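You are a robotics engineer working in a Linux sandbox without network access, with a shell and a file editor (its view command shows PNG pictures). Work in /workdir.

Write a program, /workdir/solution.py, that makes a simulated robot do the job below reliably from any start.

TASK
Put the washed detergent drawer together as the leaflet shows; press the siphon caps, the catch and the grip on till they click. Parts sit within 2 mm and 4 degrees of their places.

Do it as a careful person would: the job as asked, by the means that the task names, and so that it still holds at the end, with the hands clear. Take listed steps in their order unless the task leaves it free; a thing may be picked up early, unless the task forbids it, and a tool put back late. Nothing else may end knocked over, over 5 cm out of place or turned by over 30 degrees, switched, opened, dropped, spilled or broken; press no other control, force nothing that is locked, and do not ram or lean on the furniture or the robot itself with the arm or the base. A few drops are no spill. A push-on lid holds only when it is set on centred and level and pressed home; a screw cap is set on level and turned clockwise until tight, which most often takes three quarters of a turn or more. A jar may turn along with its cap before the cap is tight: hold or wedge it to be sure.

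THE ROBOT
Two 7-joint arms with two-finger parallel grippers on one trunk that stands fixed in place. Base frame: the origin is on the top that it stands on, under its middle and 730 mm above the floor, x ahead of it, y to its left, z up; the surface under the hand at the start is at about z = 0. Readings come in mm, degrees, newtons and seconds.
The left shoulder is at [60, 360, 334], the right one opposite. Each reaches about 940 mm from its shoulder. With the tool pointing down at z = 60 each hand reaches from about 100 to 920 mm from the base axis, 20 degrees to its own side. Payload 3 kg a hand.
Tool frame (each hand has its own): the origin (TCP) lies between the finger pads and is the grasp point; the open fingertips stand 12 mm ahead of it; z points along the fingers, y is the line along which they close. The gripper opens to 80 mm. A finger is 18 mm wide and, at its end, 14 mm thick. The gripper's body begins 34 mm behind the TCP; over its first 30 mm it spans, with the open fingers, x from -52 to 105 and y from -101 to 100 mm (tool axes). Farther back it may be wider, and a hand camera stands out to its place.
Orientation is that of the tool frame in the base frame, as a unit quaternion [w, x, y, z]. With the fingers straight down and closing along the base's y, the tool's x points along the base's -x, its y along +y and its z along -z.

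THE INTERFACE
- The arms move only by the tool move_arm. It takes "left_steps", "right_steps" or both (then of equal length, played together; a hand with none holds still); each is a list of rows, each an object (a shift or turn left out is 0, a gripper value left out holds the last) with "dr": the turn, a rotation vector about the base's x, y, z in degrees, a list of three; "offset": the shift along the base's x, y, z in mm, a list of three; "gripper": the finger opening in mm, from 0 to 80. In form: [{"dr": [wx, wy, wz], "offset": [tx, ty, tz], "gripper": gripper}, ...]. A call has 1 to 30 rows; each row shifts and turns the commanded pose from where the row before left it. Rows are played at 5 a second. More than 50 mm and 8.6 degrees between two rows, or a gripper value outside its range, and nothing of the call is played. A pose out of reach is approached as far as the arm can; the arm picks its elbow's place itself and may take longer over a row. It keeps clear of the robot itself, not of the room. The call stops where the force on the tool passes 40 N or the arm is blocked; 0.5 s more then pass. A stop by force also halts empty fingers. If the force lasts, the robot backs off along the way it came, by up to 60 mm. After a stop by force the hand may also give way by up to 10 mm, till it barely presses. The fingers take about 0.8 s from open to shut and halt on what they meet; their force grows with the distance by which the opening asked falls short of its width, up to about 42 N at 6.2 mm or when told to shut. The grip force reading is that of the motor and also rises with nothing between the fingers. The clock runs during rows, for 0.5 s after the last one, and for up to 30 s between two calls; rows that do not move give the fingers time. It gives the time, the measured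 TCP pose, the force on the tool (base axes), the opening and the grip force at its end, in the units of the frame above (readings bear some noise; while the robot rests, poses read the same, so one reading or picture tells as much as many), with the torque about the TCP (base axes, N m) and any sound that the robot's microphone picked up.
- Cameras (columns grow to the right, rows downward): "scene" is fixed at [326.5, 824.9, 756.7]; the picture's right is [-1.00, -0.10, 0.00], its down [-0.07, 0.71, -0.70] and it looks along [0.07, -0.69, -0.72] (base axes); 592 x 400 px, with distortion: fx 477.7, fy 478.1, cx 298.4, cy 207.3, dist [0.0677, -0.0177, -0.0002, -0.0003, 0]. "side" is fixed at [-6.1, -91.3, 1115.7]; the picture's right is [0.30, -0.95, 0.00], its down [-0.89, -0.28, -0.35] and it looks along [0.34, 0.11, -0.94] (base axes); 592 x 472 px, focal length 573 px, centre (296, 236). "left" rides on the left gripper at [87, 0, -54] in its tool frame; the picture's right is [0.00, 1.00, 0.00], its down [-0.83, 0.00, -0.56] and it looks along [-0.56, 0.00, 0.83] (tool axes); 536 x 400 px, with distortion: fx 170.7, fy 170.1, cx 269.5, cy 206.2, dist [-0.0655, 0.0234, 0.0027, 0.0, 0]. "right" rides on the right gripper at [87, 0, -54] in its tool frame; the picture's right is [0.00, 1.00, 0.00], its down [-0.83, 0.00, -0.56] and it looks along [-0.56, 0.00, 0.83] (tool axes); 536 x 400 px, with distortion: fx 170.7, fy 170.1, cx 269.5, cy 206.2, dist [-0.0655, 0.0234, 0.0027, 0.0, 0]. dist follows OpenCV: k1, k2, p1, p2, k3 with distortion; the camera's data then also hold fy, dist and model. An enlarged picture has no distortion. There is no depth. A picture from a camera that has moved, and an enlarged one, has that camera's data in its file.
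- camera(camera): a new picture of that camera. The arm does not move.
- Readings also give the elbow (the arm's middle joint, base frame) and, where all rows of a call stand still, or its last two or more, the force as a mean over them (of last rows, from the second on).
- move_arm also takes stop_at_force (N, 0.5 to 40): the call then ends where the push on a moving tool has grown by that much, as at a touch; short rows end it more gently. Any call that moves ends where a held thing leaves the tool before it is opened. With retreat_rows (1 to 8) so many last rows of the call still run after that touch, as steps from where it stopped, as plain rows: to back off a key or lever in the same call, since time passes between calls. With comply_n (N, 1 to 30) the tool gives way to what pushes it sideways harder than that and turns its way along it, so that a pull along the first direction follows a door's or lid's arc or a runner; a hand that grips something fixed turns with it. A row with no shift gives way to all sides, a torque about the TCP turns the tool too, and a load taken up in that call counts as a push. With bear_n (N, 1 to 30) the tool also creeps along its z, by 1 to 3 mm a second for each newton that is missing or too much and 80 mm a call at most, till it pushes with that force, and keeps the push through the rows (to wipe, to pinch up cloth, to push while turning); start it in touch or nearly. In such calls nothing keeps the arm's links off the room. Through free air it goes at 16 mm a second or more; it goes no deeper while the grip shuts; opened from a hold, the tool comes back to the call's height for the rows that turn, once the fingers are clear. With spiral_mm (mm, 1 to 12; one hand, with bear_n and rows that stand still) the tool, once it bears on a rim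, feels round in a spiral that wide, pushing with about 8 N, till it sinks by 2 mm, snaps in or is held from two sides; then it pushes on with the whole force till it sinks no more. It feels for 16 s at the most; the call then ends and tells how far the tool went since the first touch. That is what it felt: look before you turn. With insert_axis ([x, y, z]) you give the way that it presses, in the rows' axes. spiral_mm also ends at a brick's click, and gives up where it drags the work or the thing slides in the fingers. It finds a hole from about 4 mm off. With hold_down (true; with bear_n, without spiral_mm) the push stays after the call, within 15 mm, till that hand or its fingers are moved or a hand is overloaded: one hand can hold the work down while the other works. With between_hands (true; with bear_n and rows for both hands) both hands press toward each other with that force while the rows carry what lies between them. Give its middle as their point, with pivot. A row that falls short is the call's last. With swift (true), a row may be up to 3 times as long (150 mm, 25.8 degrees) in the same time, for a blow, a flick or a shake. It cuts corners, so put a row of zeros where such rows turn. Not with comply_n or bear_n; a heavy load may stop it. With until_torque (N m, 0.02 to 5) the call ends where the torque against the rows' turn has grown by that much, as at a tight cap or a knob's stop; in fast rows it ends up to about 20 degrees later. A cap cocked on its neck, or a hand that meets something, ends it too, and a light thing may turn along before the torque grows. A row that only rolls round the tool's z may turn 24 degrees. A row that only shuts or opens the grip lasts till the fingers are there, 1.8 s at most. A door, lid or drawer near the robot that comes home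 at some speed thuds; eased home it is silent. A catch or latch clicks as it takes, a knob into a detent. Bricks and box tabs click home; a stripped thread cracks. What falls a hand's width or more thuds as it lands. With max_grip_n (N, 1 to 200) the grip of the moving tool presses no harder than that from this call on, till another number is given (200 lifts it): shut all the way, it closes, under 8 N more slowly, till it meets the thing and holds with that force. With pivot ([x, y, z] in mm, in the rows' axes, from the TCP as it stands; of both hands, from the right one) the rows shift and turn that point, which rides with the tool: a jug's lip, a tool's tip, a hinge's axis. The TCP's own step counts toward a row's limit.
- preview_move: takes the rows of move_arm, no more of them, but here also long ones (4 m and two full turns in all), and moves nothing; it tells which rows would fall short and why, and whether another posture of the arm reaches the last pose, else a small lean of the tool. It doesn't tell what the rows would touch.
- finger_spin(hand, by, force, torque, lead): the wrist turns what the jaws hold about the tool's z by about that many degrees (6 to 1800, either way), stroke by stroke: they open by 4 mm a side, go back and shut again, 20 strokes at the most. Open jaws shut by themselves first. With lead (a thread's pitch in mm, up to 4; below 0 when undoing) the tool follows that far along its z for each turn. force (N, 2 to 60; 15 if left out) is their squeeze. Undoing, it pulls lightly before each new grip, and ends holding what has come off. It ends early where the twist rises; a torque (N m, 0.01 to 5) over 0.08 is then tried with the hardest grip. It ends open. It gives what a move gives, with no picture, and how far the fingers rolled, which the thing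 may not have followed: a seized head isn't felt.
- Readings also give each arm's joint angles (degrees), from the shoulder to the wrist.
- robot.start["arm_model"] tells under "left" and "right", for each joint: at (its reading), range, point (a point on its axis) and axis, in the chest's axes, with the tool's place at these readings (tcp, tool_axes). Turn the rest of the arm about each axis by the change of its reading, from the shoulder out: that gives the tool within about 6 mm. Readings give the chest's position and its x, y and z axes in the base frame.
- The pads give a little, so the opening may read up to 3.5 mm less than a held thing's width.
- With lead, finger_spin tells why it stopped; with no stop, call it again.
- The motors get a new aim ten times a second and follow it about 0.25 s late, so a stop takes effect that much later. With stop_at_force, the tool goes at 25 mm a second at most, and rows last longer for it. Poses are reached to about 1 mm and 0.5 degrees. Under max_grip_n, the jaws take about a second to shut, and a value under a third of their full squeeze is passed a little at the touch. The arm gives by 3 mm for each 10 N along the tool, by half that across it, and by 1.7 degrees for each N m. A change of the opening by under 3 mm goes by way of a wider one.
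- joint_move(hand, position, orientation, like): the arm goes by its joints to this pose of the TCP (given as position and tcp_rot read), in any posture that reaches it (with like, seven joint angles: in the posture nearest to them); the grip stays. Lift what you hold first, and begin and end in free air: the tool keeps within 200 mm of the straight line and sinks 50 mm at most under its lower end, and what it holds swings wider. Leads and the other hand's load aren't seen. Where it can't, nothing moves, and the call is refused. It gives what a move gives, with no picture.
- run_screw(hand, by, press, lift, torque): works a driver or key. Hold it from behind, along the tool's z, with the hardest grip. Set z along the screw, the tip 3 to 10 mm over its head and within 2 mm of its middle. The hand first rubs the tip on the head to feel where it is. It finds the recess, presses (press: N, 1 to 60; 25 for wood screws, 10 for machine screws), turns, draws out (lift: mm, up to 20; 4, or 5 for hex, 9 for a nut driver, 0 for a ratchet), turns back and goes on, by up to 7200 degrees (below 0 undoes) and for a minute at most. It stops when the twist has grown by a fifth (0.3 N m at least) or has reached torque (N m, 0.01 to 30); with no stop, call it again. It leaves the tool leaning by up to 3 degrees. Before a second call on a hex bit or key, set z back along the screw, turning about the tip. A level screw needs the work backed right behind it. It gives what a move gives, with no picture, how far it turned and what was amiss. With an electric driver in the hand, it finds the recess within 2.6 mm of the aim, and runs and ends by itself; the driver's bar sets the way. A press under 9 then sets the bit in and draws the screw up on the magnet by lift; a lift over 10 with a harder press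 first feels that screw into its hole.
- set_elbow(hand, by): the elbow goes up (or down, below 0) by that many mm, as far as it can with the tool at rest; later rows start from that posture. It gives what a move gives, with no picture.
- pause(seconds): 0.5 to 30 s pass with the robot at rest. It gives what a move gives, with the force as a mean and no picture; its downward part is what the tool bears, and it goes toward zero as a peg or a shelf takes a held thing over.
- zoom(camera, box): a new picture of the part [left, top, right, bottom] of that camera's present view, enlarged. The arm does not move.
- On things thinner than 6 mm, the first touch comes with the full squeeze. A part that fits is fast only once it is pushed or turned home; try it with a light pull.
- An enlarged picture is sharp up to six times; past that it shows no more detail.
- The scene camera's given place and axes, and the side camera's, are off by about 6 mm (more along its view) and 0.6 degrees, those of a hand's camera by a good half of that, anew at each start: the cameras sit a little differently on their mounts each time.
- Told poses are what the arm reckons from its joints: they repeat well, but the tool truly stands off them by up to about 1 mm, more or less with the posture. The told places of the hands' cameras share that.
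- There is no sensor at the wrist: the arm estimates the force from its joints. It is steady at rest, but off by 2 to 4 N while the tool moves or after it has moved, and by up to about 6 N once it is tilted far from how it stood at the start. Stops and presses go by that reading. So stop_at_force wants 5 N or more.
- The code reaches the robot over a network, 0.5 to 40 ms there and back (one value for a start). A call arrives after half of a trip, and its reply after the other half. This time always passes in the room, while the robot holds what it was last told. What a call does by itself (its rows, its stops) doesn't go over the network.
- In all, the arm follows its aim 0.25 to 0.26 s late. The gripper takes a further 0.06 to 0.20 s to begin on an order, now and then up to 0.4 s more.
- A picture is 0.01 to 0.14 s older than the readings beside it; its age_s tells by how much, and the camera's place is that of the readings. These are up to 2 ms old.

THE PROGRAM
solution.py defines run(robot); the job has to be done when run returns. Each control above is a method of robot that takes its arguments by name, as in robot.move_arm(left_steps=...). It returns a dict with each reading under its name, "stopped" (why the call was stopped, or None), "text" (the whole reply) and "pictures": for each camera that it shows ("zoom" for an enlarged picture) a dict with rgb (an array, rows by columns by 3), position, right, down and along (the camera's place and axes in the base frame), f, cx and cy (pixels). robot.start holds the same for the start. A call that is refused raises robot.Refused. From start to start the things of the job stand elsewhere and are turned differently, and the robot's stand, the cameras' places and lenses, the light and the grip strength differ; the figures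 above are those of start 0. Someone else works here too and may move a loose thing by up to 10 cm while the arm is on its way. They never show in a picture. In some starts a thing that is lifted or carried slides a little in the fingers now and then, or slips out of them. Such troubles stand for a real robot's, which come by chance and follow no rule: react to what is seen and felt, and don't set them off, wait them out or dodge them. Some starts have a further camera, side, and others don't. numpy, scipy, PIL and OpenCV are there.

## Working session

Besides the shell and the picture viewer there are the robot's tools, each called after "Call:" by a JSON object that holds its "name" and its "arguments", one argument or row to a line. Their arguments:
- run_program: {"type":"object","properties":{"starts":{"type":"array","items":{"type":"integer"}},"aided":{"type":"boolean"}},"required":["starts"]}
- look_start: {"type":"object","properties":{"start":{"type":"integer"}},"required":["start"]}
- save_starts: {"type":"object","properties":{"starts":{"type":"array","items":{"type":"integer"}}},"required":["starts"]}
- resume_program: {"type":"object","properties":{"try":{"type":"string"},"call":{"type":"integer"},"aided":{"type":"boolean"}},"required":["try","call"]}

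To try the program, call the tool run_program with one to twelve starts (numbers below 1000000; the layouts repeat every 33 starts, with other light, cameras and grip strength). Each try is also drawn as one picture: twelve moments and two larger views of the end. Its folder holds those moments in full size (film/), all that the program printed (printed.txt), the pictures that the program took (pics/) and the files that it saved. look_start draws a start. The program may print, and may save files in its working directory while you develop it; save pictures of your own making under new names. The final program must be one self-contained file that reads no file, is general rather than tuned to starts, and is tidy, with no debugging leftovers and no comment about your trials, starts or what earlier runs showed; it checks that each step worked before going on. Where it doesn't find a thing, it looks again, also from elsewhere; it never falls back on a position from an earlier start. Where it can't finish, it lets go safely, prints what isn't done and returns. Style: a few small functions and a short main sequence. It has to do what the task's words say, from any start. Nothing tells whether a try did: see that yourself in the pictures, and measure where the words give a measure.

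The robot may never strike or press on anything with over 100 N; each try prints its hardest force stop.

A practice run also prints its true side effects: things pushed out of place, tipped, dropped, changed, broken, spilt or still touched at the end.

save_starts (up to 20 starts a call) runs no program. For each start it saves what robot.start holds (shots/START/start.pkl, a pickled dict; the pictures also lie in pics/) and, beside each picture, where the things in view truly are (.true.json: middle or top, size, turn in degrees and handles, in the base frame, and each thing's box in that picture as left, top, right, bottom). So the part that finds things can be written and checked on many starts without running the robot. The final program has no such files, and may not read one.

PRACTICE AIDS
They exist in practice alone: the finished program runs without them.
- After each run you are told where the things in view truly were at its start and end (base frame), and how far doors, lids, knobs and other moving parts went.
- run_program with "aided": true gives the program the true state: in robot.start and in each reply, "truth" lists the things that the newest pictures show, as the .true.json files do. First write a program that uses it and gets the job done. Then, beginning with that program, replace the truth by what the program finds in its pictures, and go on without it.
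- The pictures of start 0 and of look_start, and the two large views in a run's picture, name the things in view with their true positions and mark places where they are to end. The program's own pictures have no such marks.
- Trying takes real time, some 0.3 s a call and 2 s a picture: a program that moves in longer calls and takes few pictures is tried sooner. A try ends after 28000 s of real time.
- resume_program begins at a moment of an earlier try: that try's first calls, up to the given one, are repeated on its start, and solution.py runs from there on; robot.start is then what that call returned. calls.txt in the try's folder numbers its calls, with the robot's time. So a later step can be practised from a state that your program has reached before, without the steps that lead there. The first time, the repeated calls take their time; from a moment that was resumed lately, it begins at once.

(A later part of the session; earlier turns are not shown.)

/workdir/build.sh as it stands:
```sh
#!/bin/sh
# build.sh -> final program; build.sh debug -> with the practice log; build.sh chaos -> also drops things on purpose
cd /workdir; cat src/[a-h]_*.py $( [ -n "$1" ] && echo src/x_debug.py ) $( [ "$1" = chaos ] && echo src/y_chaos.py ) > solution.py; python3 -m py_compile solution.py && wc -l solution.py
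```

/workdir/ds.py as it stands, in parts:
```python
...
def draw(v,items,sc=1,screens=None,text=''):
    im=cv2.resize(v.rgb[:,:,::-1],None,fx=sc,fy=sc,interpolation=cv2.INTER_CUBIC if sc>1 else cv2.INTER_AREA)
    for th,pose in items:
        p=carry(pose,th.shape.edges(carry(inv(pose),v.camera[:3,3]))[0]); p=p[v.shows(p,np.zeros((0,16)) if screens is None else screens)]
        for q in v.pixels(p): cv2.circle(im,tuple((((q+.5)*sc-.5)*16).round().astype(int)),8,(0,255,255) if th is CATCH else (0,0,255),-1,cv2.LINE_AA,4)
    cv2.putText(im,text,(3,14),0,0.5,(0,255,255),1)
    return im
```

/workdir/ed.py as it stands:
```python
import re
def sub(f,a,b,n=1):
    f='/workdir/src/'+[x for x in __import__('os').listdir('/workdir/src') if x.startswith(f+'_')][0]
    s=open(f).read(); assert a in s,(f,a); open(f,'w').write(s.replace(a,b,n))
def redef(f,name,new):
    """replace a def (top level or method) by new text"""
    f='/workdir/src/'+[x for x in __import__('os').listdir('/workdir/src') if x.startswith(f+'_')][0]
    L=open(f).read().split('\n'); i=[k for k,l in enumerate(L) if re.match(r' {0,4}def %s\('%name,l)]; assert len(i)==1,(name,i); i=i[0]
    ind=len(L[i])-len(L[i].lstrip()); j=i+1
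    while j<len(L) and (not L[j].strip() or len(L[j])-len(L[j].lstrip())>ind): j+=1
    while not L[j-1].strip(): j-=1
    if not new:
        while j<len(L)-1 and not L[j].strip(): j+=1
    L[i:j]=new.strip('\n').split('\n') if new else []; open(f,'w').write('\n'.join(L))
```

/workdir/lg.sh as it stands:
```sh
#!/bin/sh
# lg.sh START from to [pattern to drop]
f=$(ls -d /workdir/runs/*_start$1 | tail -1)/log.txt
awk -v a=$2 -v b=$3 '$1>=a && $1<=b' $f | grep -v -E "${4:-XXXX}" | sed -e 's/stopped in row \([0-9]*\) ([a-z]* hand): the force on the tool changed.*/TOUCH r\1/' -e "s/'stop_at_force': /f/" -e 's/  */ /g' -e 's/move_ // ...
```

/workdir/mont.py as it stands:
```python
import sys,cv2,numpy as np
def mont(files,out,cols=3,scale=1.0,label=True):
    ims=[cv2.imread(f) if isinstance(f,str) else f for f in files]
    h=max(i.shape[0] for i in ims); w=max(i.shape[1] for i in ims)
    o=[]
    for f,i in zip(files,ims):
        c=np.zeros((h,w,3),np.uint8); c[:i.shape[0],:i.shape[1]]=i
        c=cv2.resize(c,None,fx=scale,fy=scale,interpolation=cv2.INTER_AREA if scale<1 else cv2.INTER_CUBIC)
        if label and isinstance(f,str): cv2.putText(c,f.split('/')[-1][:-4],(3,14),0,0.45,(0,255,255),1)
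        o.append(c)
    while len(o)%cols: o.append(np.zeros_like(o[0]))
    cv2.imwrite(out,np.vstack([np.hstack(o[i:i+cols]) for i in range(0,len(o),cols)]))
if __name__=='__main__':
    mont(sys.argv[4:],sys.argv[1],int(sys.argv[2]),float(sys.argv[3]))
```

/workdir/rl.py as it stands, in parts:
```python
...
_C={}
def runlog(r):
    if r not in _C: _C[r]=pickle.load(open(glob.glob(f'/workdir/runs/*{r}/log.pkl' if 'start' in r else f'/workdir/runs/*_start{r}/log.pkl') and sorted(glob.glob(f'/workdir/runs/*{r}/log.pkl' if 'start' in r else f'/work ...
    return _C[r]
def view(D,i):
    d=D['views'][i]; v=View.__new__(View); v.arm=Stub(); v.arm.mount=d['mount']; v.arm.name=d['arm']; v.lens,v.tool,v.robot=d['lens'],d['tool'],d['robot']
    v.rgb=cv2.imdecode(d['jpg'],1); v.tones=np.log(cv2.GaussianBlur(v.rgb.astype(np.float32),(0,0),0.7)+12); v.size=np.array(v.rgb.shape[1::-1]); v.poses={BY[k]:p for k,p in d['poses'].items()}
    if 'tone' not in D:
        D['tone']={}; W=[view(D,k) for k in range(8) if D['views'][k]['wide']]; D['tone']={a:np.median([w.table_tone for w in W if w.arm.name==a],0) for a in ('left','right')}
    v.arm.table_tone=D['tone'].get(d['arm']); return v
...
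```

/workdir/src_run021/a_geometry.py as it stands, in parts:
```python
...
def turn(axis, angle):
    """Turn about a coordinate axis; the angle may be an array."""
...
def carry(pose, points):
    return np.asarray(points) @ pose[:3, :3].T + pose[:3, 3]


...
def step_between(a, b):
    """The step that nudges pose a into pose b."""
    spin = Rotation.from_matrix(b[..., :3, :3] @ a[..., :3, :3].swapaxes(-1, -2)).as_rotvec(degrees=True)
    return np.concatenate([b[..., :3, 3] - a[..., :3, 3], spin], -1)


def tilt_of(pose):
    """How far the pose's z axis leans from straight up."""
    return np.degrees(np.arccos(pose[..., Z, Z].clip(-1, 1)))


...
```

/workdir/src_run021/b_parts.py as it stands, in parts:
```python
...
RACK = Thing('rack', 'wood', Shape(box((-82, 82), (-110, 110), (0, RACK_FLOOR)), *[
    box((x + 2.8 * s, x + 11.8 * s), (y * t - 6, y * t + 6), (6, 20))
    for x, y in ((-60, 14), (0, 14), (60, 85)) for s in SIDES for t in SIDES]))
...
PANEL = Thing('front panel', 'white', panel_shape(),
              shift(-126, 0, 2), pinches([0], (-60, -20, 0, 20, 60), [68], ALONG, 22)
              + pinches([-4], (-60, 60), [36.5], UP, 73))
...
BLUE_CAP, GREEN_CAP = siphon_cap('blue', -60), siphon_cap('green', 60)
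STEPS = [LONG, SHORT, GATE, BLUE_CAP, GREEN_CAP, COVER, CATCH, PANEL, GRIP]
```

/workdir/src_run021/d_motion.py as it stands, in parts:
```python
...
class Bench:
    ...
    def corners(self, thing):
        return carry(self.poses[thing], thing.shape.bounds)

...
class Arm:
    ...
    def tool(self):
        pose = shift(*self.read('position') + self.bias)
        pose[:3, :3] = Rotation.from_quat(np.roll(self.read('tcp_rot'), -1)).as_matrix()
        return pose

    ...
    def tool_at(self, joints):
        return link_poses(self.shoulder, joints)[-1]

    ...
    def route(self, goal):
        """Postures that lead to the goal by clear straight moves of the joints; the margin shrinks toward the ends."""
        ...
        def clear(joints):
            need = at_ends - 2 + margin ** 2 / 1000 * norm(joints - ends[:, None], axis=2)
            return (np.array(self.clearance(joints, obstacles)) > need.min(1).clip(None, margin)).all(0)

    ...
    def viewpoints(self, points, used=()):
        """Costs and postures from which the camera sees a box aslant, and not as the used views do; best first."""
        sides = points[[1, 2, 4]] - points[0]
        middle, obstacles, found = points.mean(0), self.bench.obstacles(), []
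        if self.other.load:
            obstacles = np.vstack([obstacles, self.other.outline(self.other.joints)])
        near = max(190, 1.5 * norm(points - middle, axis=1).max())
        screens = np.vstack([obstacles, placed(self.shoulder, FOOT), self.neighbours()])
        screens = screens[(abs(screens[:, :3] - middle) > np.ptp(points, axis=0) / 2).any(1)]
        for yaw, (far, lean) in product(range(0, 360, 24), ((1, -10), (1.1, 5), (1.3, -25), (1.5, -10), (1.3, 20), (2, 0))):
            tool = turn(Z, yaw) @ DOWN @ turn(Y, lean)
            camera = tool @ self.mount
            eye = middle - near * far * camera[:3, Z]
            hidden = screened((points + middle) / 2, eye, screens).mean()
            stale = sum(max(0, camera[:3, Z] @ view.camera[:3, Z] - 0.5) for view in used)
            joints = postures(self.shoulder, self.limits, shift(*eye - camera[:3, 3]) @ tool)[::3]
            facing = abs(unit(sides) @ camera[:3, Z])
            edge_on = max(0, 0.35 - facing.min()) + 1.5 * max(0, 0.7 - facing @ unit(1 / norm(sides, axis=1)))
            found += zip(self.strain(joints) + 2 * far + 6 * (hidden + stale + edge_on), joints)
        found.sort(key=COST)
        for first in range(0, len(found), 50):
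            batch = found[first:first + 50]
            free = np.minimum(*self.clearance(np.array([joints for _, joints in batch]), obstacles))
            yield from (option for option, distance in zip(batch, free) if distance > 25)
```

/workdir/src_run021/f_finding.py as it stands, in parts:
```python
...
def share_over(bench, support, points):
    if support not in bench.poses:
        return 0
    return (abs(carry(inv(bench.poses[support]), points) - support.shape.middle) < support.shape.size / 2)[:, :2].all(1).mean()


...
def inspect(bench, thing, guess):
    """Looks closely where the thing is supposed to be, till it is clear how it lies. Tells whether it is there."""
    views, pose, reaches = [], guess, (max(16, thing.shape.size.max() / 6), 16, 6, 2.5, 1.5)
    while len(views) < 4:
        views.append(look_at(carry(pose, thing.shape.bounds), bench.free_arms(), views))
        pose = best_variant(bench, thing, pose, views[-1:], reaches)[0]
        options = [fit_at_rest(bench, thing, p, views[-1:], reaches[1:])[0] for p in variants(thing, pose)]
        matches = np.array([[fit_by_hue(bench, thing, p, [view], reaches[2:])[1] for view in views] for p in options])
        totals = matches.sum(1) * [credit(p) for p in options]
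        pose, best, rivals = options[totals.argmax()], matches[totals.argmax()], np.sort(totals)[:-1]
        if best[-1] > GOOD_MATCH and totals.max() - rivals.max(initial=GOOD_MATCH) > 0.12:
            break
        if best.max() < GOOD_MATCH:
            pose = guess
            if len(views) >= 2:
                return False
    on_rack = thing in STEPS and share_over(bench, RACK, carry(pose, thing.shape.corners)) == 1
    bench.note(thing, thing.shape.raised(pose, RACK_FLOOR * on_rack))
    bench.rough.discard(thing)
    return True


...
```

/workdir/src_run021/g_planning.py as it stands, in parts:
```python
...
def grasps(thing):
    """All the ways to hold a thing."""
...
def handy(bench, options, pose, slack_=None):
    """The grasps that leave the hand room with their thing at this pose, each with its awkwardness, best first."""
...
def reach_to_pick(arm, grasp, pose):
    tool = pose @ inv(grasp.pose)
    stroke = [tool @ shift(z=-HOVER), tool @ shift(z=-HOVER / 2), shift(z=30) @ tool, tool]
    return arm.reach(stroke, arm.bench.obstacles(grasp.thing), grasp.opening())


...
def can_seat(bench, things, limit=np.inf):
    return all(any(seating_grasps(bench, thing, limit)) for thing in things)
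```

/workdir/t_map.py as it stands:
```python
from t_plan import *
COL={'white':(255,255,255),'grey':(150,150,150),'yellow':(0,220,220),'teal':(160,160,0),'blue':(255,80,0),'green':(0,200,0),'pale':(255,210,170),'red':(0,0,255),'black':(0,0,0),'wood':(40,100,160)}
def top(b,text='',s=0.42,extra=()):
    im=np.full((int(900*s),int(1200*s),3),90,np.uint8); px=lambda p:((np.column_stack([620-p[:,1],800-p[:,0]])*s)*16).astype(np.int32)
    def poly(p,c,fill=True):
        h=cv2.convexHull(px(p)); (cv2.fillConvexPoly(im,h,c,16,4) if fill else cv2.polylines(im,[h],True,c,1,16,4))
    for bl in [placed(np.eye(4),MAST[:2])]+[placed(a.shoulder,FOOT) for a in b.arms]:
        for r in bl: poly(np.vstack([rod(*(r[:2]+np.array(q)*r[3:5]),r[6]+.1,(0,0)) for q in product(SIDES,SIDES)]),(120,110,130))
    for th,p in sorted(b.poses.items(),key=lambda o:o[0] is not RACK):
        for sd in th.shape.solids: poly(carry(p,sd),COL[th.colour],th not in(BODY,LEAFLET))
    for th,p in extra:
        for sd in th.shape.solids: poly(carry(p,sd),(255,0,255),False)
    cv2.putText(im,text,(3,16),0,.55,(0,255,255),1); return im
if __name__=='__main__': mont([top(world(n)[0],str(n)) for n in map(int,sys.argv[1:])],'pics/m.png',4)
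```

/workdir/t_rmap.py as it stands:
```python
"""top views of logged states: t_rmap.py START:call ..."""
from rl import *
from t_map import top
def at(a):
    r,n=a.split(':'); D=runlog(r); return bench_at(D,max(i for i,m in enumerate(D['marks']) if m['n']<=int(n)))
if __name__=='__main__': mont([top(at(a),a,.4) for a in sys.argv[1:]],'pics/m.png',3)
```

View /workdir/pics/m.png

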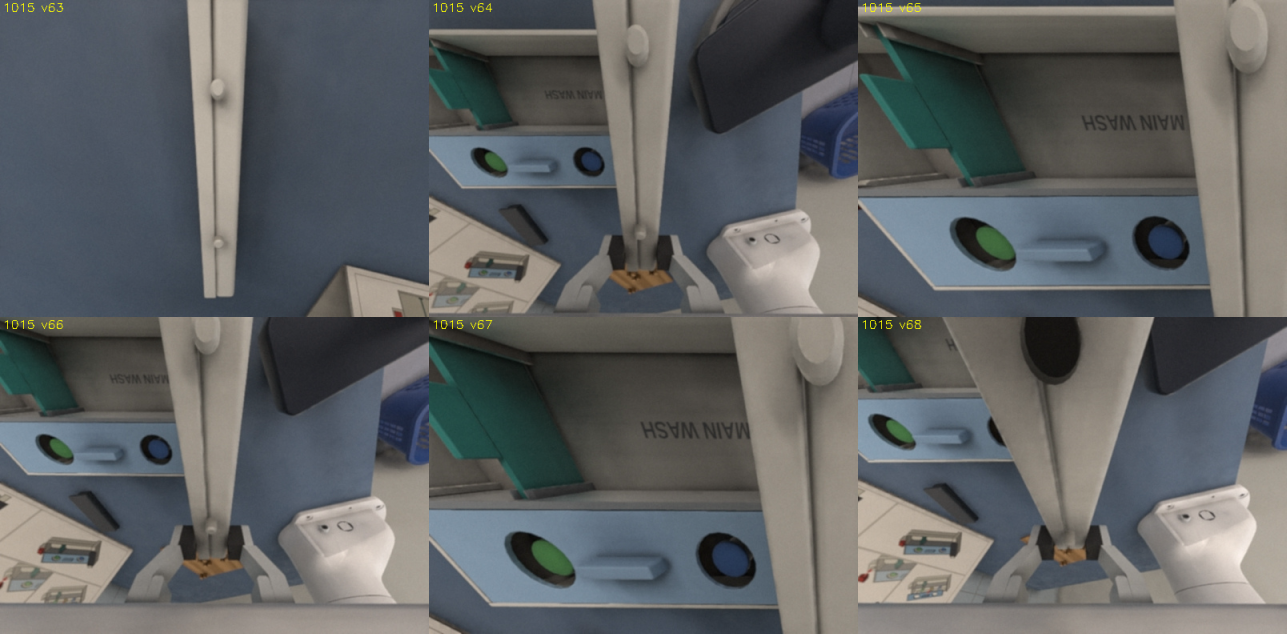

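```bash
cd /workdir && cat > e21.py <<'EOF'
from t_rmap import *
b=at('1015:305'); L,R_=b.arms
print(R_.joints, R_.tool.round(1))
t=time.time(); o=list(L.viewpoints(b.corners(PANEL),[])); print(len(o),time.time()-t)
for c,j in o[:20:5]:
    print(c,j.round(), (L.tool_at(j)@L.mount)[:3,3].round())
    try: L.route(j); print('ok')
    except NoWay as e: print(e)
EOF
python3 e21.py; ./lg.sh 1031 340 450 'joint|next_move|   fit|approach' 150 | head -90
```

```text
[ 54.9  -3.7  22.8 152.1   3.4  31.2  15.3] [[ -0.5  -0.9  -0.  152.3]
 [ -0.9   0.5   0.   51.4]
 [  0.    0.   -1.  162. ]
 [  0.    0.    0.    1. ]]
0 0.5837311744689941
 340 668 grab l 1 [0 0 0] -> [154.0, -180.2, 14.8] F [0.7, 1.6, 0.2] w 36.5 
 341 670 pick l 4 [ 0. 0. 33.] -> [154.0, -180.2, 46.8] F [-1.1, 0.4, -0.8] w 36.5 
 341 671 < pick left cpu 0 
 341 671 > insert left
 342 673 > aim left
 344 673 < aim left cpu 1 
 347 677 > press_home left
 348 677 press_home l 9 [ 0. 0. -16.6] {f8} -> [335.1, 195.9, 90.6] F [-0.2, 0.5, 0.7] w 36.5 TOUCH r9
 349 679 press_home l 16 [ 0. 0. -16.] {f35} -> [335.2, 195.4, 86.5] F [1.4, 1.3, 5.6] w 36.4 TOUCH r16
 350 683 feel_around l 29 [0. 0. 0.] {'bear_n': 6, 'insert_axis': [0, 0, -1]} -> [335.2, 195.4, 86.7] F [-0.6, 2.1, 5.2] w 36.4 
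 351 690 press_home l 1 [ 0. 0. -1.9] {f8} -> [334.7, 196.1, 86.5] F [-0.9, 1.6, 1.8] w 36.4 TOUCH r1
 352 691 press_home l 16 [ 0. 0. -16.] {f35} -> [335.3, 195.8, 86.9] F [1.6, 1.5, 0.9] w 36.4 TOUCH r11
 353 693 feel_around l 29 [-0. 0. 0.] {'bear_n': 6, 'insert_axis': [0, 0, -1]} -> [334.7, 195.4, 86.5] F [-0.3, 1.1, 3.3] w 36.4 
 354 700 press_home l 1 [ 0. 0. -1.7] {f8} -> [334.6, 195.5, 86.5] F [-1.6, 1.1, 3.0] w 36.4 TOUCH r1
 355 701 press_home l 16 [ 0. 0. -16.] {f35} -> [335.5, 195.6, 86.7] F [-0.2, 0.7, 1.1] w 36.4 TOUCH r12
 356 704 feel_around l 29 [-0. 0. 0.] {'bear_n': 6, 'insert_axis': [0, 0, -1]} -> [335.8, 195.3, 86.4] F [0.1, 0.6, 4.5] w 36.4 
 357 710 press_home l 1 [ 0. 0. -1.6] {f8} -> [335.9, 195.3, 86.5] F [0.7, 1.5, 1.9] w 36.4 TOUCH r1
 358 711 press_home l 16 [ 0. 0. -16.] {f35} -> [336.0, 194.9, 86.6] F [0.3, 0.4, 1.4] w 36.4 TOUCH r12
 359 714 is_fast l 5 [ 0. 0. 10.] {f12} -> [334.6, 196.2, 95.9] F [0.3, -0.4, -1.0] w 36.4 
 360 715 < FAILED press_home left : the pull grip did not go home
 361 715 insert l 7 [ 0. 0. 33.6] -> [334.8, 195.7, 129.7] F [-0.3, 0.2, -0.2] w 36.4 
 361 718 < FAILED insert left : the pull grip did not go home
 361 718 > insert left
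 362 719 > aim left
 370 729 < aim left cpu 4 
 373 735 > press_home left
 374 735 press_home l 9 [ 0. 0. -17.7] {f8} -> [333.7, 195.4, 88.7] F [-0.4, 1.2, 0.8] w 36.4 TOUCH r7
 375 736 press_home l 16 [ 0. 0. -16.] {f35} -> [334.5, 195.4, 86.6] F [-2.3, -0.5, 7.8] w 36.4 TOUCH r9
 376 739 feel_around l 29 [0. 0. 0.] {'bear_n': 6, 'insert_axis': [0, 0, -1]} -> [334.1, 196.0, 86.7] F [-0.3, 0.4, 8.7] w 36.4 
 377 745 press_home l 3 [ 0. 0. -5.8] {f8} -> [334.2, 196.2, 86.7] F [0.8, 1.3, 2.1] w 36.4 TOUCH r2
 378 746 press_home l 16 [ 0. 0. -16.] {f35} -> [334.9, 195.9, 86.4] F [-1.5, 1.8, 7.9] w 36.4 TOUCH r8
 379 748 feel_around l 29 [0. 0. 0.] {'bear_n': 6, 'insert_axis': [0, 0, -1]} -> [335.4, 194.9, 86.5] F [0.5, 0.6, 4.8] w 36.4 
 380 754 press_home l 3 [ 0. 0. -5.6] {f8} -> [335.3, 195.0, 86.5] F [-1.0, 0.9, 1.8] w 36.4 TOUCH r3
 381 756 press_home l 16 [ 0. 0. -16.] {f35} -> [335.4, 195.1, 86.3] F [-4.1, 0.7, 9.7] w 36.4 TOUCH r9
 382 758 feel_around l 29 [0. 0. 0.] {'bear_n': 6, 'insert_axis': [0, 0, -1]} -> [334.2, 195.5, 86.5] F [0.0, -0.3, 3.9] w 36.4 
 383 764 press_home l 3 [ 0. 0. -5.6] {f8} -> [334.2, 195.5, 86.5] F [0.2, 0.3, 3.1] w 36.4 TOUCH r2
 384 765 press_home l 16 [ 0. 0. -16.] {f35} -> [335.0, 195.1, 86.4] F [-1.8, 0.6, 6.6] w 36.4 TOUCH r8
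 385 767 is_fast l 5 [ 0. 0. 10.] {f12} -> [334.4, 195.4, 96.1] F [-0.4, 1.0, -0.9] w 36.4 
 386 769 < FAILED press_home left : the pull grip did not go home
 387 769 insert l 7 [ 0. 0. 30.1] -> [334.5, 195.3, 126.2] F [0.4, 0.9, -0.5] w 36.4 
 387 771 < FAILED insert left : the pull grip did not go home
 387 771 > insert left
 388 773 > aim left
 400 787 < aim left cpu 5 
 403 794 > press_home left
 404 794 press_home l 9 [ 0. 0. -16.6] {f8} -> [334.0, 195.3, 86.7] F [-0.7, 1.0, 2.2] w 36.4 TOUCH r8
 405 796 press_home l 16 [ 0. 0. -16.] {f35} -> [334.7, 195.0, 86.8] F [0.1, 1.3, 1.7] w 36.4 stops so far: 1, the hardest at 40 N stopped in row 10 (
 406 798 feel_around l 29 [-0. 0. 0.] {'bear_n': 6, 'insert_axis': [0, 0, -1]} -> [335.0, 195.0, 86.8] F [-1.0, 2.2, 6.3] w 36.4 stops so far: 1, the 
 407 804 press_home l 4 [ 0. 0. -6.5] {f8} -> [335.0, 195.1, 86.8] F [-0.9, 1.3, 4.4] w 36.4 stops so far: 1, the hardest at 40 N TOUCH r3
 408 805 press_home l 16 [ 0. 0. -16.] {f35} -> [335.7, 195.1, 86.7] F [-1.2, 0.3, 6.9] w 36.4 stops so far: 1, the hardest at 40 N TOUCH r10
 409 808 feel_around l 29 [-0. 0. 0.] {'bear_n': 6, 'insert_axis': [0, 0, -1]} -> [334.7, 195.2, 86.4] F [0.0, 0.2, 3.8] w 36.4 stops so far: 1, the h
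 410 814 press_home l 4 [ 0. 0. -6.1] {f8} -> [334.6, 195.4, 86.5] F [-1.4, 1.2, 3.0] w 36.4 stops so far: 1, the hardest at 40 N TOUCH r3
 411 815 press_home l 16 [ 0. 0. -16.] {f35} -> [335.5, 194.9, 86.7] F [0.0, 1.0, 0.8] w 36.4 stops so far: 1, the hardest at 40 N TOUCH r9
 412 818 feel_around l 29 [ 0. -0. 0.] {'bear_n': 6, 'insert_axis': [0, 0, -1]} -> [334.4, 194.7, 86.5] F [-1.0, -0.7, 1.5] w 36.4 stops so far: 1, th
 413 824 press_home l 4 [ 0. 0. -6.2] {f8} -> [334.4, 194.7, 86.5] F [-0.5, 0.8, 1.6] w 36.4 stops so far: 1, the hardest at 40 N TOUCH r2
 414 825 press_home l 16 [ 0. 0. -16.] {f35} -> [335.5, 194.1, 86.6] F [0.4, 1.5, 1.9] w 36.4 stops so far: 1, the hardest at 40 N TOUCH r10
 415 827 is_fast l 5 [ 0. 0. 10.] {f12} -> [333.7, 195.3, 95.9] F [-0.4, 1.7, -1.4] w 36.4 stops so far: 1, the hardest at 40 N
 416 829 < FAILED press_home left : the pull grip did not go home
 417 829 insert l 6 [ 0. 0. 29.3] -> [334.4, 194.8, 125.0] F [-0.4, -0.1, -0.7] w 36.4 stops so far: 1, the hardest at 40 N
 417 831 < FAILED insert left : the pull grip did not go home
 417 831 > set_down left
 420 836 set_down l 19 [ 0. -1.3 -36.7] {f6} -> [313.9, -210.6, 12.5] F [-0.6, 2.0, 1.5] w 36.4 stops so far: 1, the hardest at 40 N TOUCH r19
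 421 840 release l 1 [0 0 0] -> [313.9, -210.5, 12.5] F [-0.3, 1.6, 1.2] w 46.4 stops so far: 1, the hardest at 40 N
 422 842 release l 5 [ 0. 0. 60.] -> [314.3, -210.7, 72.6] F [-0.8, 0.4, -0.2] w 80.0 stops so far: 1, the hardest at 40 N
 422 844 < set_down left cpu 0 
 422 844 > inspect pull grip
 432 865 < inspect pull grip cpu 14 True
 432 865 > pick left
 436 876 grab l 1 [0 0 0] -> [313.8, -235.6, 75.5] F [-0.6, 0.4, 0.6] w 53.0 stops so far: 1, the hardest at 40 N
 440 882 grab l 1 [0 0 0] -> [315.3, -235.7, 15.0] F [0.1, 0.8, 1.0] w 36.5 stops so far: 1, the hardest at 40 N
 441 883 pick l 4 [ 0. 0. 33.] -> [314.9, -235.6, 48.0] F [-0.1, 0.5, -1.4] w 36.5 stops so far: 1, the hardest at 40 N
 441 885 < pick left cpu 0 
 441 885 > insert left
 444 891 > aim left
 446 891 < aim left cpu 1 
 449 894 > press_home left
 450 894 press_home l 9 [ 0. 0. -17.7] {f8} -> [359.7, 199.9, 91.0] F [-0.9, 0.7, 3.8] w 36.5 heard: snap stops so far: 1, the hardest at 40 N TOUCH r
 450 896 left over [-0. 0.2 0.4 -0.4 0.1 0.2]
 450 896 < press_home left cpu 0 
```

```bash
cd /workdir && ./lg.sh 1031 325 403 'joint|next_move|approach|press_home|feel' 170 | grep -E 'fit' | tail -22
```

```text
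 332 649 fit 255 view 69 pull grip match 0.32 moved [-0. -0.1 0.1 -0.2 0.5 -0.1] [ 160.8 -205.6 0.1] yaw 8.8 tilt 0.5
 332 649 fit 256 view 66 pull grip match 0.23 moved [ 1.1 -3.2 0.2 -0. 0.1 -0.3] [ 151.2 -203.3 16.2] yaw 8.1 tilt 0.1
 332 649 fit 257 view 67 pull grip match 0.20 moved [-0.8 0.2 0.1 0.1 -0. 0.1] [ 149.3 -199.8 16.1] yaw 8.5 tilt 0.1
 332 649 fit 258 view 68 pull grip match 0.23 moved [ 1.4 -3.2 0.2 0. 0.1 -0.2] [ 151.5 -203.3 16.2] yaw 8.2 tilt 0.1
 332 649 fit 259 view 69 pull grip match 0.24 moved [-0.6 0.3 0. 0.1 0. 0. ] [ 149.5 -199.8 16. ] yaw 8.4 tilt 0.1
 332 649 fit 260 view 66 pull grip match 0.22 moved [ 3.8 -3. -0. 0. -0. 0. ] [ 153.9 -203. 16. ] yaw -171.5 tilt 0.0
 332 649 fit 261 view 67 pull grip match 0.22 moved [-0.8 0.1 0.1 0.1 0. -0. ] [ 149.3 -199.9 16.1] yaw -171.6 tilt 0.1
 332 649 fit 262 view 68 pull grip match 0.22 moved [ 4.2 -3. -0. 0. -0. 0. ] [ 154.2 -203. 16. ] yaw -171.5 tilt 0.0
 332 649 fit 263 view 69 pull grip match 0.25 moved [-0.5 0.3 0. 0.1 0.1 -0. ] [ 149.6 -199.7 16. ] yaw -171.6 tilt 0.1
 335 662 fit 264 view 70 pull grip match 0.46 moved [-4. 2.7 -0.7 -0.1 -0. -0.3] [ 158.6 -204.5 -0.7] yaw -171.6 tilt 0.2
 343 673 fit 265 view 71 pull grip match 0.40 moved [ 0.4 -0.6 -0.2 -0.1 0.5 0. ] [360.4 199.6 112.6] yaw -77.2 tilt 0.6
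 344 673 fit 266 view 72 drawer body match 0.53 moved [ 0.9 4.2 0.2 0. -0.3 0.7] [391.4 71.5 0.2] yaw -76.5 tilt 0.3
 344 673 fit 267 view 71 pull grip match 0.39 moved [ 0.6 -0.2 -0.1 -0.1 0.5 -0. ] [360.4 199.6 112.7] yaw -77.3 tilt 0.6
 360 715 fit 268 view 73 drawer body match 0.49 moved [-3.2 0. -5.1 -0.4 1.9 -0.6] [388.2 71.6 -0.9] yaw -77.1 tilt 1.6
 363 719 fit 269 view 74 pull grip match 0.39 moved [-0.1 -0.2 4.1 -0.1 0.3 0.1] [359.1 202.7 117.8] yaw -76.4 tilt 0.0
 367 724 fit 270 view 76 drawer body match 0.51 moved [-3.7 -4.6 -0. 0. 0.1 -1.4] [387.6 66.9 -0. ] yaw -77.9 tilt 0.1
 370 729 fit 271 view 77 drawer body match 0.50 moved [ 1.3 4. 0.2 0. -0.2 0.7] [388.9 70.8 0.2] yaw -77.1 tilt 0.3
 386 769 fit 272 view 78 drawer body match 0.49 moved [-0.4 0.7 -3.8 0.2 -0.3 -0.5] [388.6 71.5 0.4] yaw -77.6 tilt 0.6
 389 773 fit 273 view 79 pull grip match 0.39 moved [-0.4 0. 0.2 0.1 -0.2 0.1] [357.7 202.9 113.9] yaw -76.9 tilt 0.6
 393 778 fit 274 view 81 drawer body match 0.52 moved [-1.7 -3.4 -0.2 0. 0.1 -1.3] [387.1 67.4 -0.2] yaw -78.4 tilt 0.1
 396 780 fit 275 view 83 drawer body match 0.49 moved [-0.2 1.1 -0.2 0. -0.1 0.1] [386.9 68.5 -0.2] yaw -78.3 tilt 0.1
 400 787 fit 276 view 84 drawer body match 0.51 moved [ 1.5 2.9 0.2 0. -0.3 0.7] [388.4 71.3 0.2] yaw -77.6 tilt 0.3
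```

```bash
cd /workdir && ./lg.sh 1025 236 268 'next_move|approach|press_home|feel' 170 | grep -v 'go [lr] joint' | tail -42; python3 t_rmap.py 1025:267 1015:305
```

```text
 237 510 fit 146 view 60 blue siphon cap match 0.52 moved [ 0. 0.1 -0.3 -0.1 0.1 2.4] [ 223.8 -267.3 -0.3] yaw 145.6 tilt 0.2
 238 510 grab l 1 [0 0 0] -> [238.2, -261.0, 85.1] F [0.3, 0.3, 2.4] w 35.4 
 242 516 grab l 1 [0 0 0] -> [224.2, -266.2, 26.1] F [0.1, -0.5, 5.1] w 17.5 
 243 517 pick l 4 [ 0. 0. 33.] -> [224.8, -266.2, 58.8] F [-1.4, -2.0, 0.7] w 0.0 
 244 518 pick l 1 [0 0 0] -> [224.8, -266.3, 58.7] F [-1.0, -2.0, 0.6] w 80.0 
 244 520 < FAILED pick left : the blue siphon cap slipped out of the fingers
 244 520 > inspect blue siphon cap
 246 522 fit 147 view 61 blue siphon cap match 0.04 moved [-1.4 4. 0.4 -0. -0.1 -0.3] [ 222.2 -263.5 0.4] yaw 145.3 tilt 0.1
 246 522 fit 148 view 61 blue siphon cap match 0.07 moved [ 0.8 0.6 0.3 0. -0. -0.1] [ 224.5 -266.8 40.3] yaw -34.5 tilt 0.0
 246 522 fit 149 view 61 blue siphon cap match 0.07 moved [ 0.1 0. 0.4 0. -0.1 -0.2] [ 224.6 -266.8 40.4] yaw -34.7 tilt 0.1
 246 522 fit 150 view 61 blue siphon cap match 0.04 moved [-3.2 3. -0.2 -0. 0. 0.1] [ 221.4 -263.8 -0.2] yaw 145.6 tilt 0.0
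 246 522 fit 151 view 61 blue siphon cap match 0.06 moved [-0.7 1.5 -0. 0. 0.1 0.3] [ 223.9 -265.3 40. ] yaw -34.3 tilt 0.1
 246 522 fit 152 view 61 blue siphon cap match 0.04 moved [ 0.4 -0.6 0.1 -0. -0.1 -0.2] [ 221.7 -264.4 0.1] yaw 145.4 tilt 0.1
 249 527 fit 153 view 62 blue siphon cap match 0.07 moved [-2.4 -8.3 0.5 -0. 0. 0.2] [ 221.3 -275.7 0.5] yaw 145.8 tilt 0.0
 249 527 fit 154 view 62 blue siphon cap match 0.08 moved [ 0.3 -9.3 0.7 -0. 0. 0.2] [ 224. -276.7 40.7] yaw -34.2 tilt 0.0
 249 527 fit 155 view 62 blue siphon cap match 0.08 moved [ 0.2 -0.6 0.2 -0. 0. -0.4] [ 224.2 -277.4 40.2] yaw -34.6 tilt 0.0
 249 527 fit 156 view 62 blue siphon cap match 0.07 moved [-2.5 0.4 0. -0. 0. -0.2] [ 221.4 -276.3 0. ] yaw 145.7 tilt 0.0
 249 527 fit 157 view 61 blue siphon cap match 0.04 moved [ 1.1 5.8 -0. 0.1 -0.1 0.4] [ 225.3 -271.6 40. ] yaw -34.2 tilt 0.1
 249 527 fit 158 view 62 blue siphon cap match 0.09 moved [ 0.1 -0.5 0. -0. 0. 0.8] [ 224.3 -277.9 40. ] yaw -33.7 tilt 0.0
 249 527 fit 159 view 61 blue siphon cap match 0.05 moved [ 0.5 5.7 -0.1 -0. 0.1 0.8] [ 221.9 -270.6 -0.1] yaw 146.4 tilt 0.1
 249 527 fit 160 view 62 blue siphon cap match 0.07 moved [-0. -0. 0. -0. 0. -0.] [ 221.4 -276.4 0. ] yaw 145.7 tilt 0.0
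 249 527 < inspect blue siphon cap cpu 3 False
 249 527 > look_around
 263 551 < look_around cpu 2 
 263 551 > search blue siphon cap
 263 551 < search blue siphon cap cpu 9 [ 213. -273.6 9.4] yaw 121.8 tilt 86.1
 263 551 > inspect blue siphon cap
 267 568 fit 161 view 67 blue siphon cap match 0.52 moved [-0.1 -0.2 -0.3 -0.1 0.1 -0.3] [ 212.9 -273.8 9.1] yaw 121.4 tilt 86.2
 267 568 fit 162 view 67 blue siphon cap match 0.10 moved [-0.2 1.5 1.7 -0. 0.1 5.7] [ 249.9 -252.5 11.1] yaw -60.4 tilt 86.0
 267 568 fit 163 view 67 blue siphon cap match 0.52 moved [-0. 0. -0.3 -0.1 0.2 -0. ] [ 212.9 -273.8 9.1] yaw 121.4 tilt 86.2
 267 568 fit 164 view 67 blue siphon cap match 0.17 moved [ 0.2 0.3 0.8 -0. 0. -0. ] [ 250.2 -254.1 10.2] yaw -66.3 tilt 86.0
 267 568 fit 165 view 67 blue siphon cap match 0.53 moved [ 0.1 0. -0.2 -0.1 0.2 0. ] [ 213. -273.8 9.2] yaw 121.4 tilt 86.2
 267 568 fit 166 view 67 blue siphon cap match 0.17 moved [-0.3 -0.6 0. -0. 0. -1. ] [ 250. -254.8 9.4] yaw -67.3 tilt 86.0
 267 568 < inspect blue siphon cap cpu 2 True
 267 568 > inspect blue siphon cap
```

View /workdir/pics/m.png

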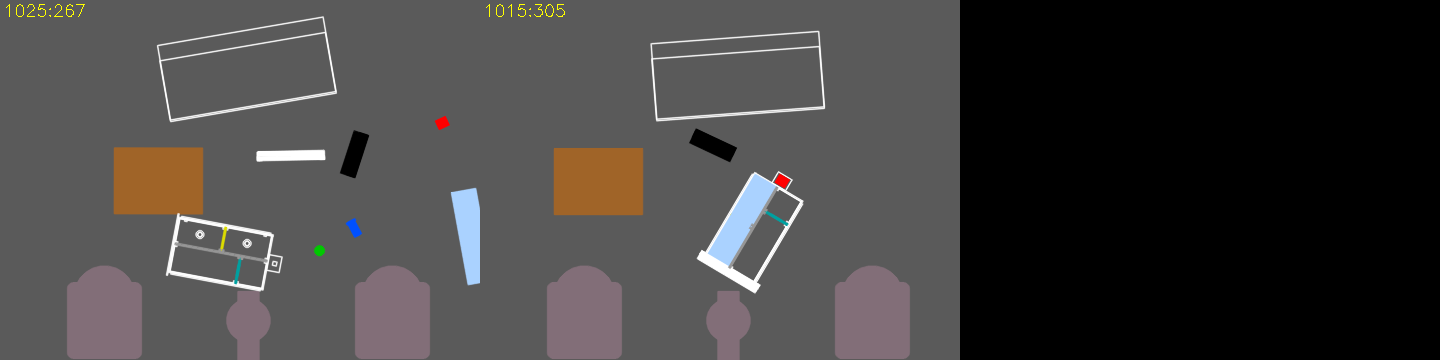

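```bash
cd /workdir && cat > e22.py <<'EOF'
from t_rmap import *
b=at('1025:267'); th=BLUE_CAP; p=b.poses[th]
print(p.round(1), [a.mishaps for a in b.arms], b.rough)
H=handy(b,grasps(th),p); print(len(grasps(th)),len(H))
for c,g in H[:12]:
    print(round(c,1), round(180-tilt_of(p@inv(g.pose))), [round(reach_to_pick(a,g,p)[0],1) for a in b.arms])
print(can_seat(b,[th],9))
EOF
python3 e22.py
```

```text
[[  -0.4    0.3    0.9  212.9]
 [   0.6   -0.6    0.5 -273.8]
 [   0.7    0.7    0.1    9.5]
 [   0.     0.     0.     1. ]] [[], []] set()
924 0
True
```

```bash
cd /workdir && cat > edit8.py <<'EOF'
from ed import *
sub('d','''        for yaw, (far, lean) in product(range(0, 360, 24), ((1, -10), (1.1, 5), (1.3, -25), (1.5, -10), (1.3, 20), (2, 0))):
''','''        stances = (1, -10), (1.1, 5), (1.3, -25), (1.3, 20), (1.5, -10), (2, 0), (2, -25), (2.6, -15)
        for yaw, (far, lean) in product(range(0, 360, 24), stances):
''')
sub('f','''    on_rack = thing in STEPS and share_over(bench, RACK, carry(pose, thing.shape.corners)) == 1
''','''    if len(thing.alike) > 2:        # a round part is taken as rolled so that its x is level
        pose = pose @ turn(Z, np.degrees(np.arctan2(-pose[Z, X], pose[Z, Y])))
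    on_rack = thing in STEPS and share_over(bench, RACK, carry(pose, thing.shape.corners)) == 1
''')
EOF
python3 edit8.py; ./build.sh debug; head -12 ds.py; python3 e21.py
```

```text
1857 solution.py
"""offline access to the collected pictures through the program's own classes"""
import glob,pickle,time,sys,os
os.environ['OPENBLAS_NUM_THREADS']='1'
import numpy as np
np.set_printoptions(suppress=True,precision=2,linewidth=170)
for f in sorted(glob.glob('/workdir/%s/[a-h]_*.py'%os.environ.get('SRC','src'))): exec(compile(open(f).read(),f,'exec'))
from mont import mont
NAMES={'detergent drawer body':BODY,'leaflet':LEAFLET,'long divider':LONG,'short divider':SHORT,'liquid gate':GATE,'filling cover':COVER,'front panel':PANEL,'pull grip':GRIP,'release catch':CATCH}
ALL=[LEAFLET,BODY,RACK]+STEPS; BY={t.name:t for t in ALL}
def true_poses(truth):
    out={}; caps=[STEPS[3],STEPS[4]]
    for t in truth:
[ 54.9  -3.7  22.8 152.1   3.4  31.2  15.3] [[ -0.5  -0.9  -0.  152.3]
 [ -0.9   0.5   0.   51.4]
 [  0.    0.   -1.  162. ]
 [  0.    0.    0.    1. ]]
120 0.5387272834777832
5.611235792877723 [-14. -62. -80. 119. -36.  88. -99.] [-177. -133.  321.]
ok
6.960084664914882 [ -7. -67. -68. 103. -47. 106. -95.] [-220. -153.  450.]
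ok
7.153709738185787 [-92.  18.  36. 100. -18.  89. 165.] [ 386. -192.  321.]
ok
7.547788615201537 [  3.  67. -95.  98.  45. 104. 117.] [ 386. -192.  321.]
ok
```

```bash
cd /workdir && cat > e23.py <<'EOF'
from rl import *
import rl,collections
M=collections.defaultdict(list)
for f in sorted(glob.glob('runs/01[489]_*/log.pkl')+glob.glob('runs/02*/log.pkl')):
    r=f.split('/')[1]
    if r in ('020_start116','020_start138','020_start142'): continue
    D=runlog(r); G=collections.defaultdict(list)
    for x in D['fits']:
        if x['a'] and tuple(x['a'][0])==(3, 2, 5, 0.7, 3, 0.7): G[x['view']].append(x)
    for v,F in G.items():
        th=BY[F[0]['thing']]; best=max(F,key=lambda x:x['match']); M[th.name].append(best['match'])
        d=lambda x: norm(carry(x['pose'],th.shape.bounds)-carry(F[0]['guess'],th.shape.bounds),axis=1).mean()
        if d(best)>3 and not th.plate: print(r[1:3],r[9:],D['views'][v]['n'],th.name,'first %.2f %.1f best %.2f %.1f'%(F[0]['match'],d(F[0]),best['match'],d(best)), step_between(F[0]['guess'],best['pose']).round())
    rl._C.clear()
for k,v in M.items(): print(k,len(v),np.percentile(v,[0,10,25,50,75]).round(2))
EOF
python3 e23.py
```

```text
14 34 228 filling cover first 0.64 3.8 best 0.64 3.8 [-1.  1. -4.  0.  0. -0.]
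14 34 302 front panel first 0.37 3.3 best 0.37 3.3 [ 2.  2. -1.  1.  0.  1.]
14 52 297 filling cover first 0.72 5.5 best 0.72 5.5 [ 1.  2. -5.  0. -0.  0.]
14 70 334 filling cover first 0.71 5.6 best 0.71 5.6 [-0.  1. -6.  0.  0.  0.]
14 70 428 front panel first 0.11 4.3 best 0.34 20.4 [  4.   2. -20.   1.  -3.   0.]
14 70 489 pull grip first 0.18 3.8 best 0.41 6.8 [ 2.  1. -5.  3. -6.  0.]
14 74 169 pull grip first 0.43 4.4 best 0.43 4.4 [ 0. -1. -3.  2. -4. -0.]
14 86 162 blue siphon cap first 0.43 8.9 best 0.43 8.9 [-2. 10. -1.  3.  0. -0.]
14 86 251 filling cover first 0.58 5.7 best 0.58 5.7 [-1. -1. -6. -0.  0. -0.]
14 92 388 pull grip first 0.50 6.5 best 0.50 6.5 [ 3. -1. -6. -1. -0. -0.]
18 115 329 blue siphon cap first 0.38 3.2 best 0.38 3.2 [-0.  2. -3.  2.  0.  0.]
18 115 497 front panel first 0.29 1.6 best 0.30 4.5 [-1. -4.  2. -1.  0.  0.]
18 131 165 blue siphon cap first 0.35 3.2 best 0.35 3.2 [-0.  2. -3. -0.  0. -0.]
18 131 211 filling cover first 0.60 4.9 best 0.60 4.9 [-2. -1. -4. -0. -0.  0.]
18 99 264 filling cover first 0.69 6.0 best 0.69 6.0 [-1.  4. -4.  1.  0. -0.]
19 126 224 filling cover first 0.74 5.6 best 0.74 5.6 [ 1. -0. -5.  0.  0. -0.]
19 130 235 filling cover first 0.57 3.9 best 0.57 3.9 [ 0.  0. -4.  0.  0.  0.]
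20 147 286 blue siphon cap first 0.23 4.5 best 0.24 10.7 [-15.   3.   3.   1.  23.   0.]
20 152 535 release catch first 0.20 6.4 best 0.69 22.6 [ -3.  -2. -22.  -2.   6.  -0.]
21 1007 282 front panel first 0.32 2.6 best 0.35 7.6 [ 5. -1. -6.  0. -4. -0.]
21 1015 305 front panel first 0.27 1.2 best 0.32 8.1 [-3. -7.  5. -1.  1.  0.]
21 1015 319 front panel first 0.28 6.8 best 0.32 8.9 [-4. -6.  6. -4.  2. -0.]
21 1015 333 front panel first 0.21 14.5 best 0.34 23.6 [ -4.  -6.  12. -12.   7.  -0.]
21 1020 224 green siphon cap first 0.47 3.1 best 0.48 3.1 [ 1.  1. -1. -4.  1. -0.]
21 1027 374 front panel first 0.32 6.0 best 0.35 8.6 [-2. -1.  6. -2.  4.  0.]
21 1031 363 pull grip first 0.39 4.1 best 0.39 4.1 [-0. -0.  4. -0.  0.  0.]
21 1034 390 pull grip first 0.41 9.4 best 0.41 9.4 [-3.  0. -9. -0. -0.  0.]
long divider 38 [0.42 0.49 0.54 0.6  0.65]
short divider 46 [0.37 0.41 0.49 0.54 0.58]
liquid gate 39 [0.34 0.42 0.47 0.51 0.59]
blue siphon cap 49 [0.24 0.36 0.38 0.46 0.49]
green siphon cap 44 [0.29 0.36 0.4  0.44 0.49]
filling cover 51 [0.53 0.57 0.61 0.66 0.71]
release catch 44 [0.42 0.48 0.53 0.59 0.69]
front panel 54 [0.29 0.31 0.33 0.35 0.37]
pull grip 53 [0.34 0.39 0.41 0.45 0.51]
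```

```bash
cd /workdir && cat > e24.py <<'EOF'
from rl import *
ims=[]
for r in ('1015','1027','1024','1030'):
    D=runlog(r); i=[i for i,x in enumerate(D['fits']) if x['a'] and tuple(x['a'][0])==(3, 2, 5, 0.7, 3, 0.7) and x['thing']=='front panel'][0]
    f=D['fits'][i]; ims.append(draw(view(D,f['view']),[(PANEL,f['pose'])],1,f['screens'],f"{r} {f['match']:.2f}"))
mont(ims,'pics/m.png',2,1.3)
EOF
python3 e24.py
```

```text
(no output)
```

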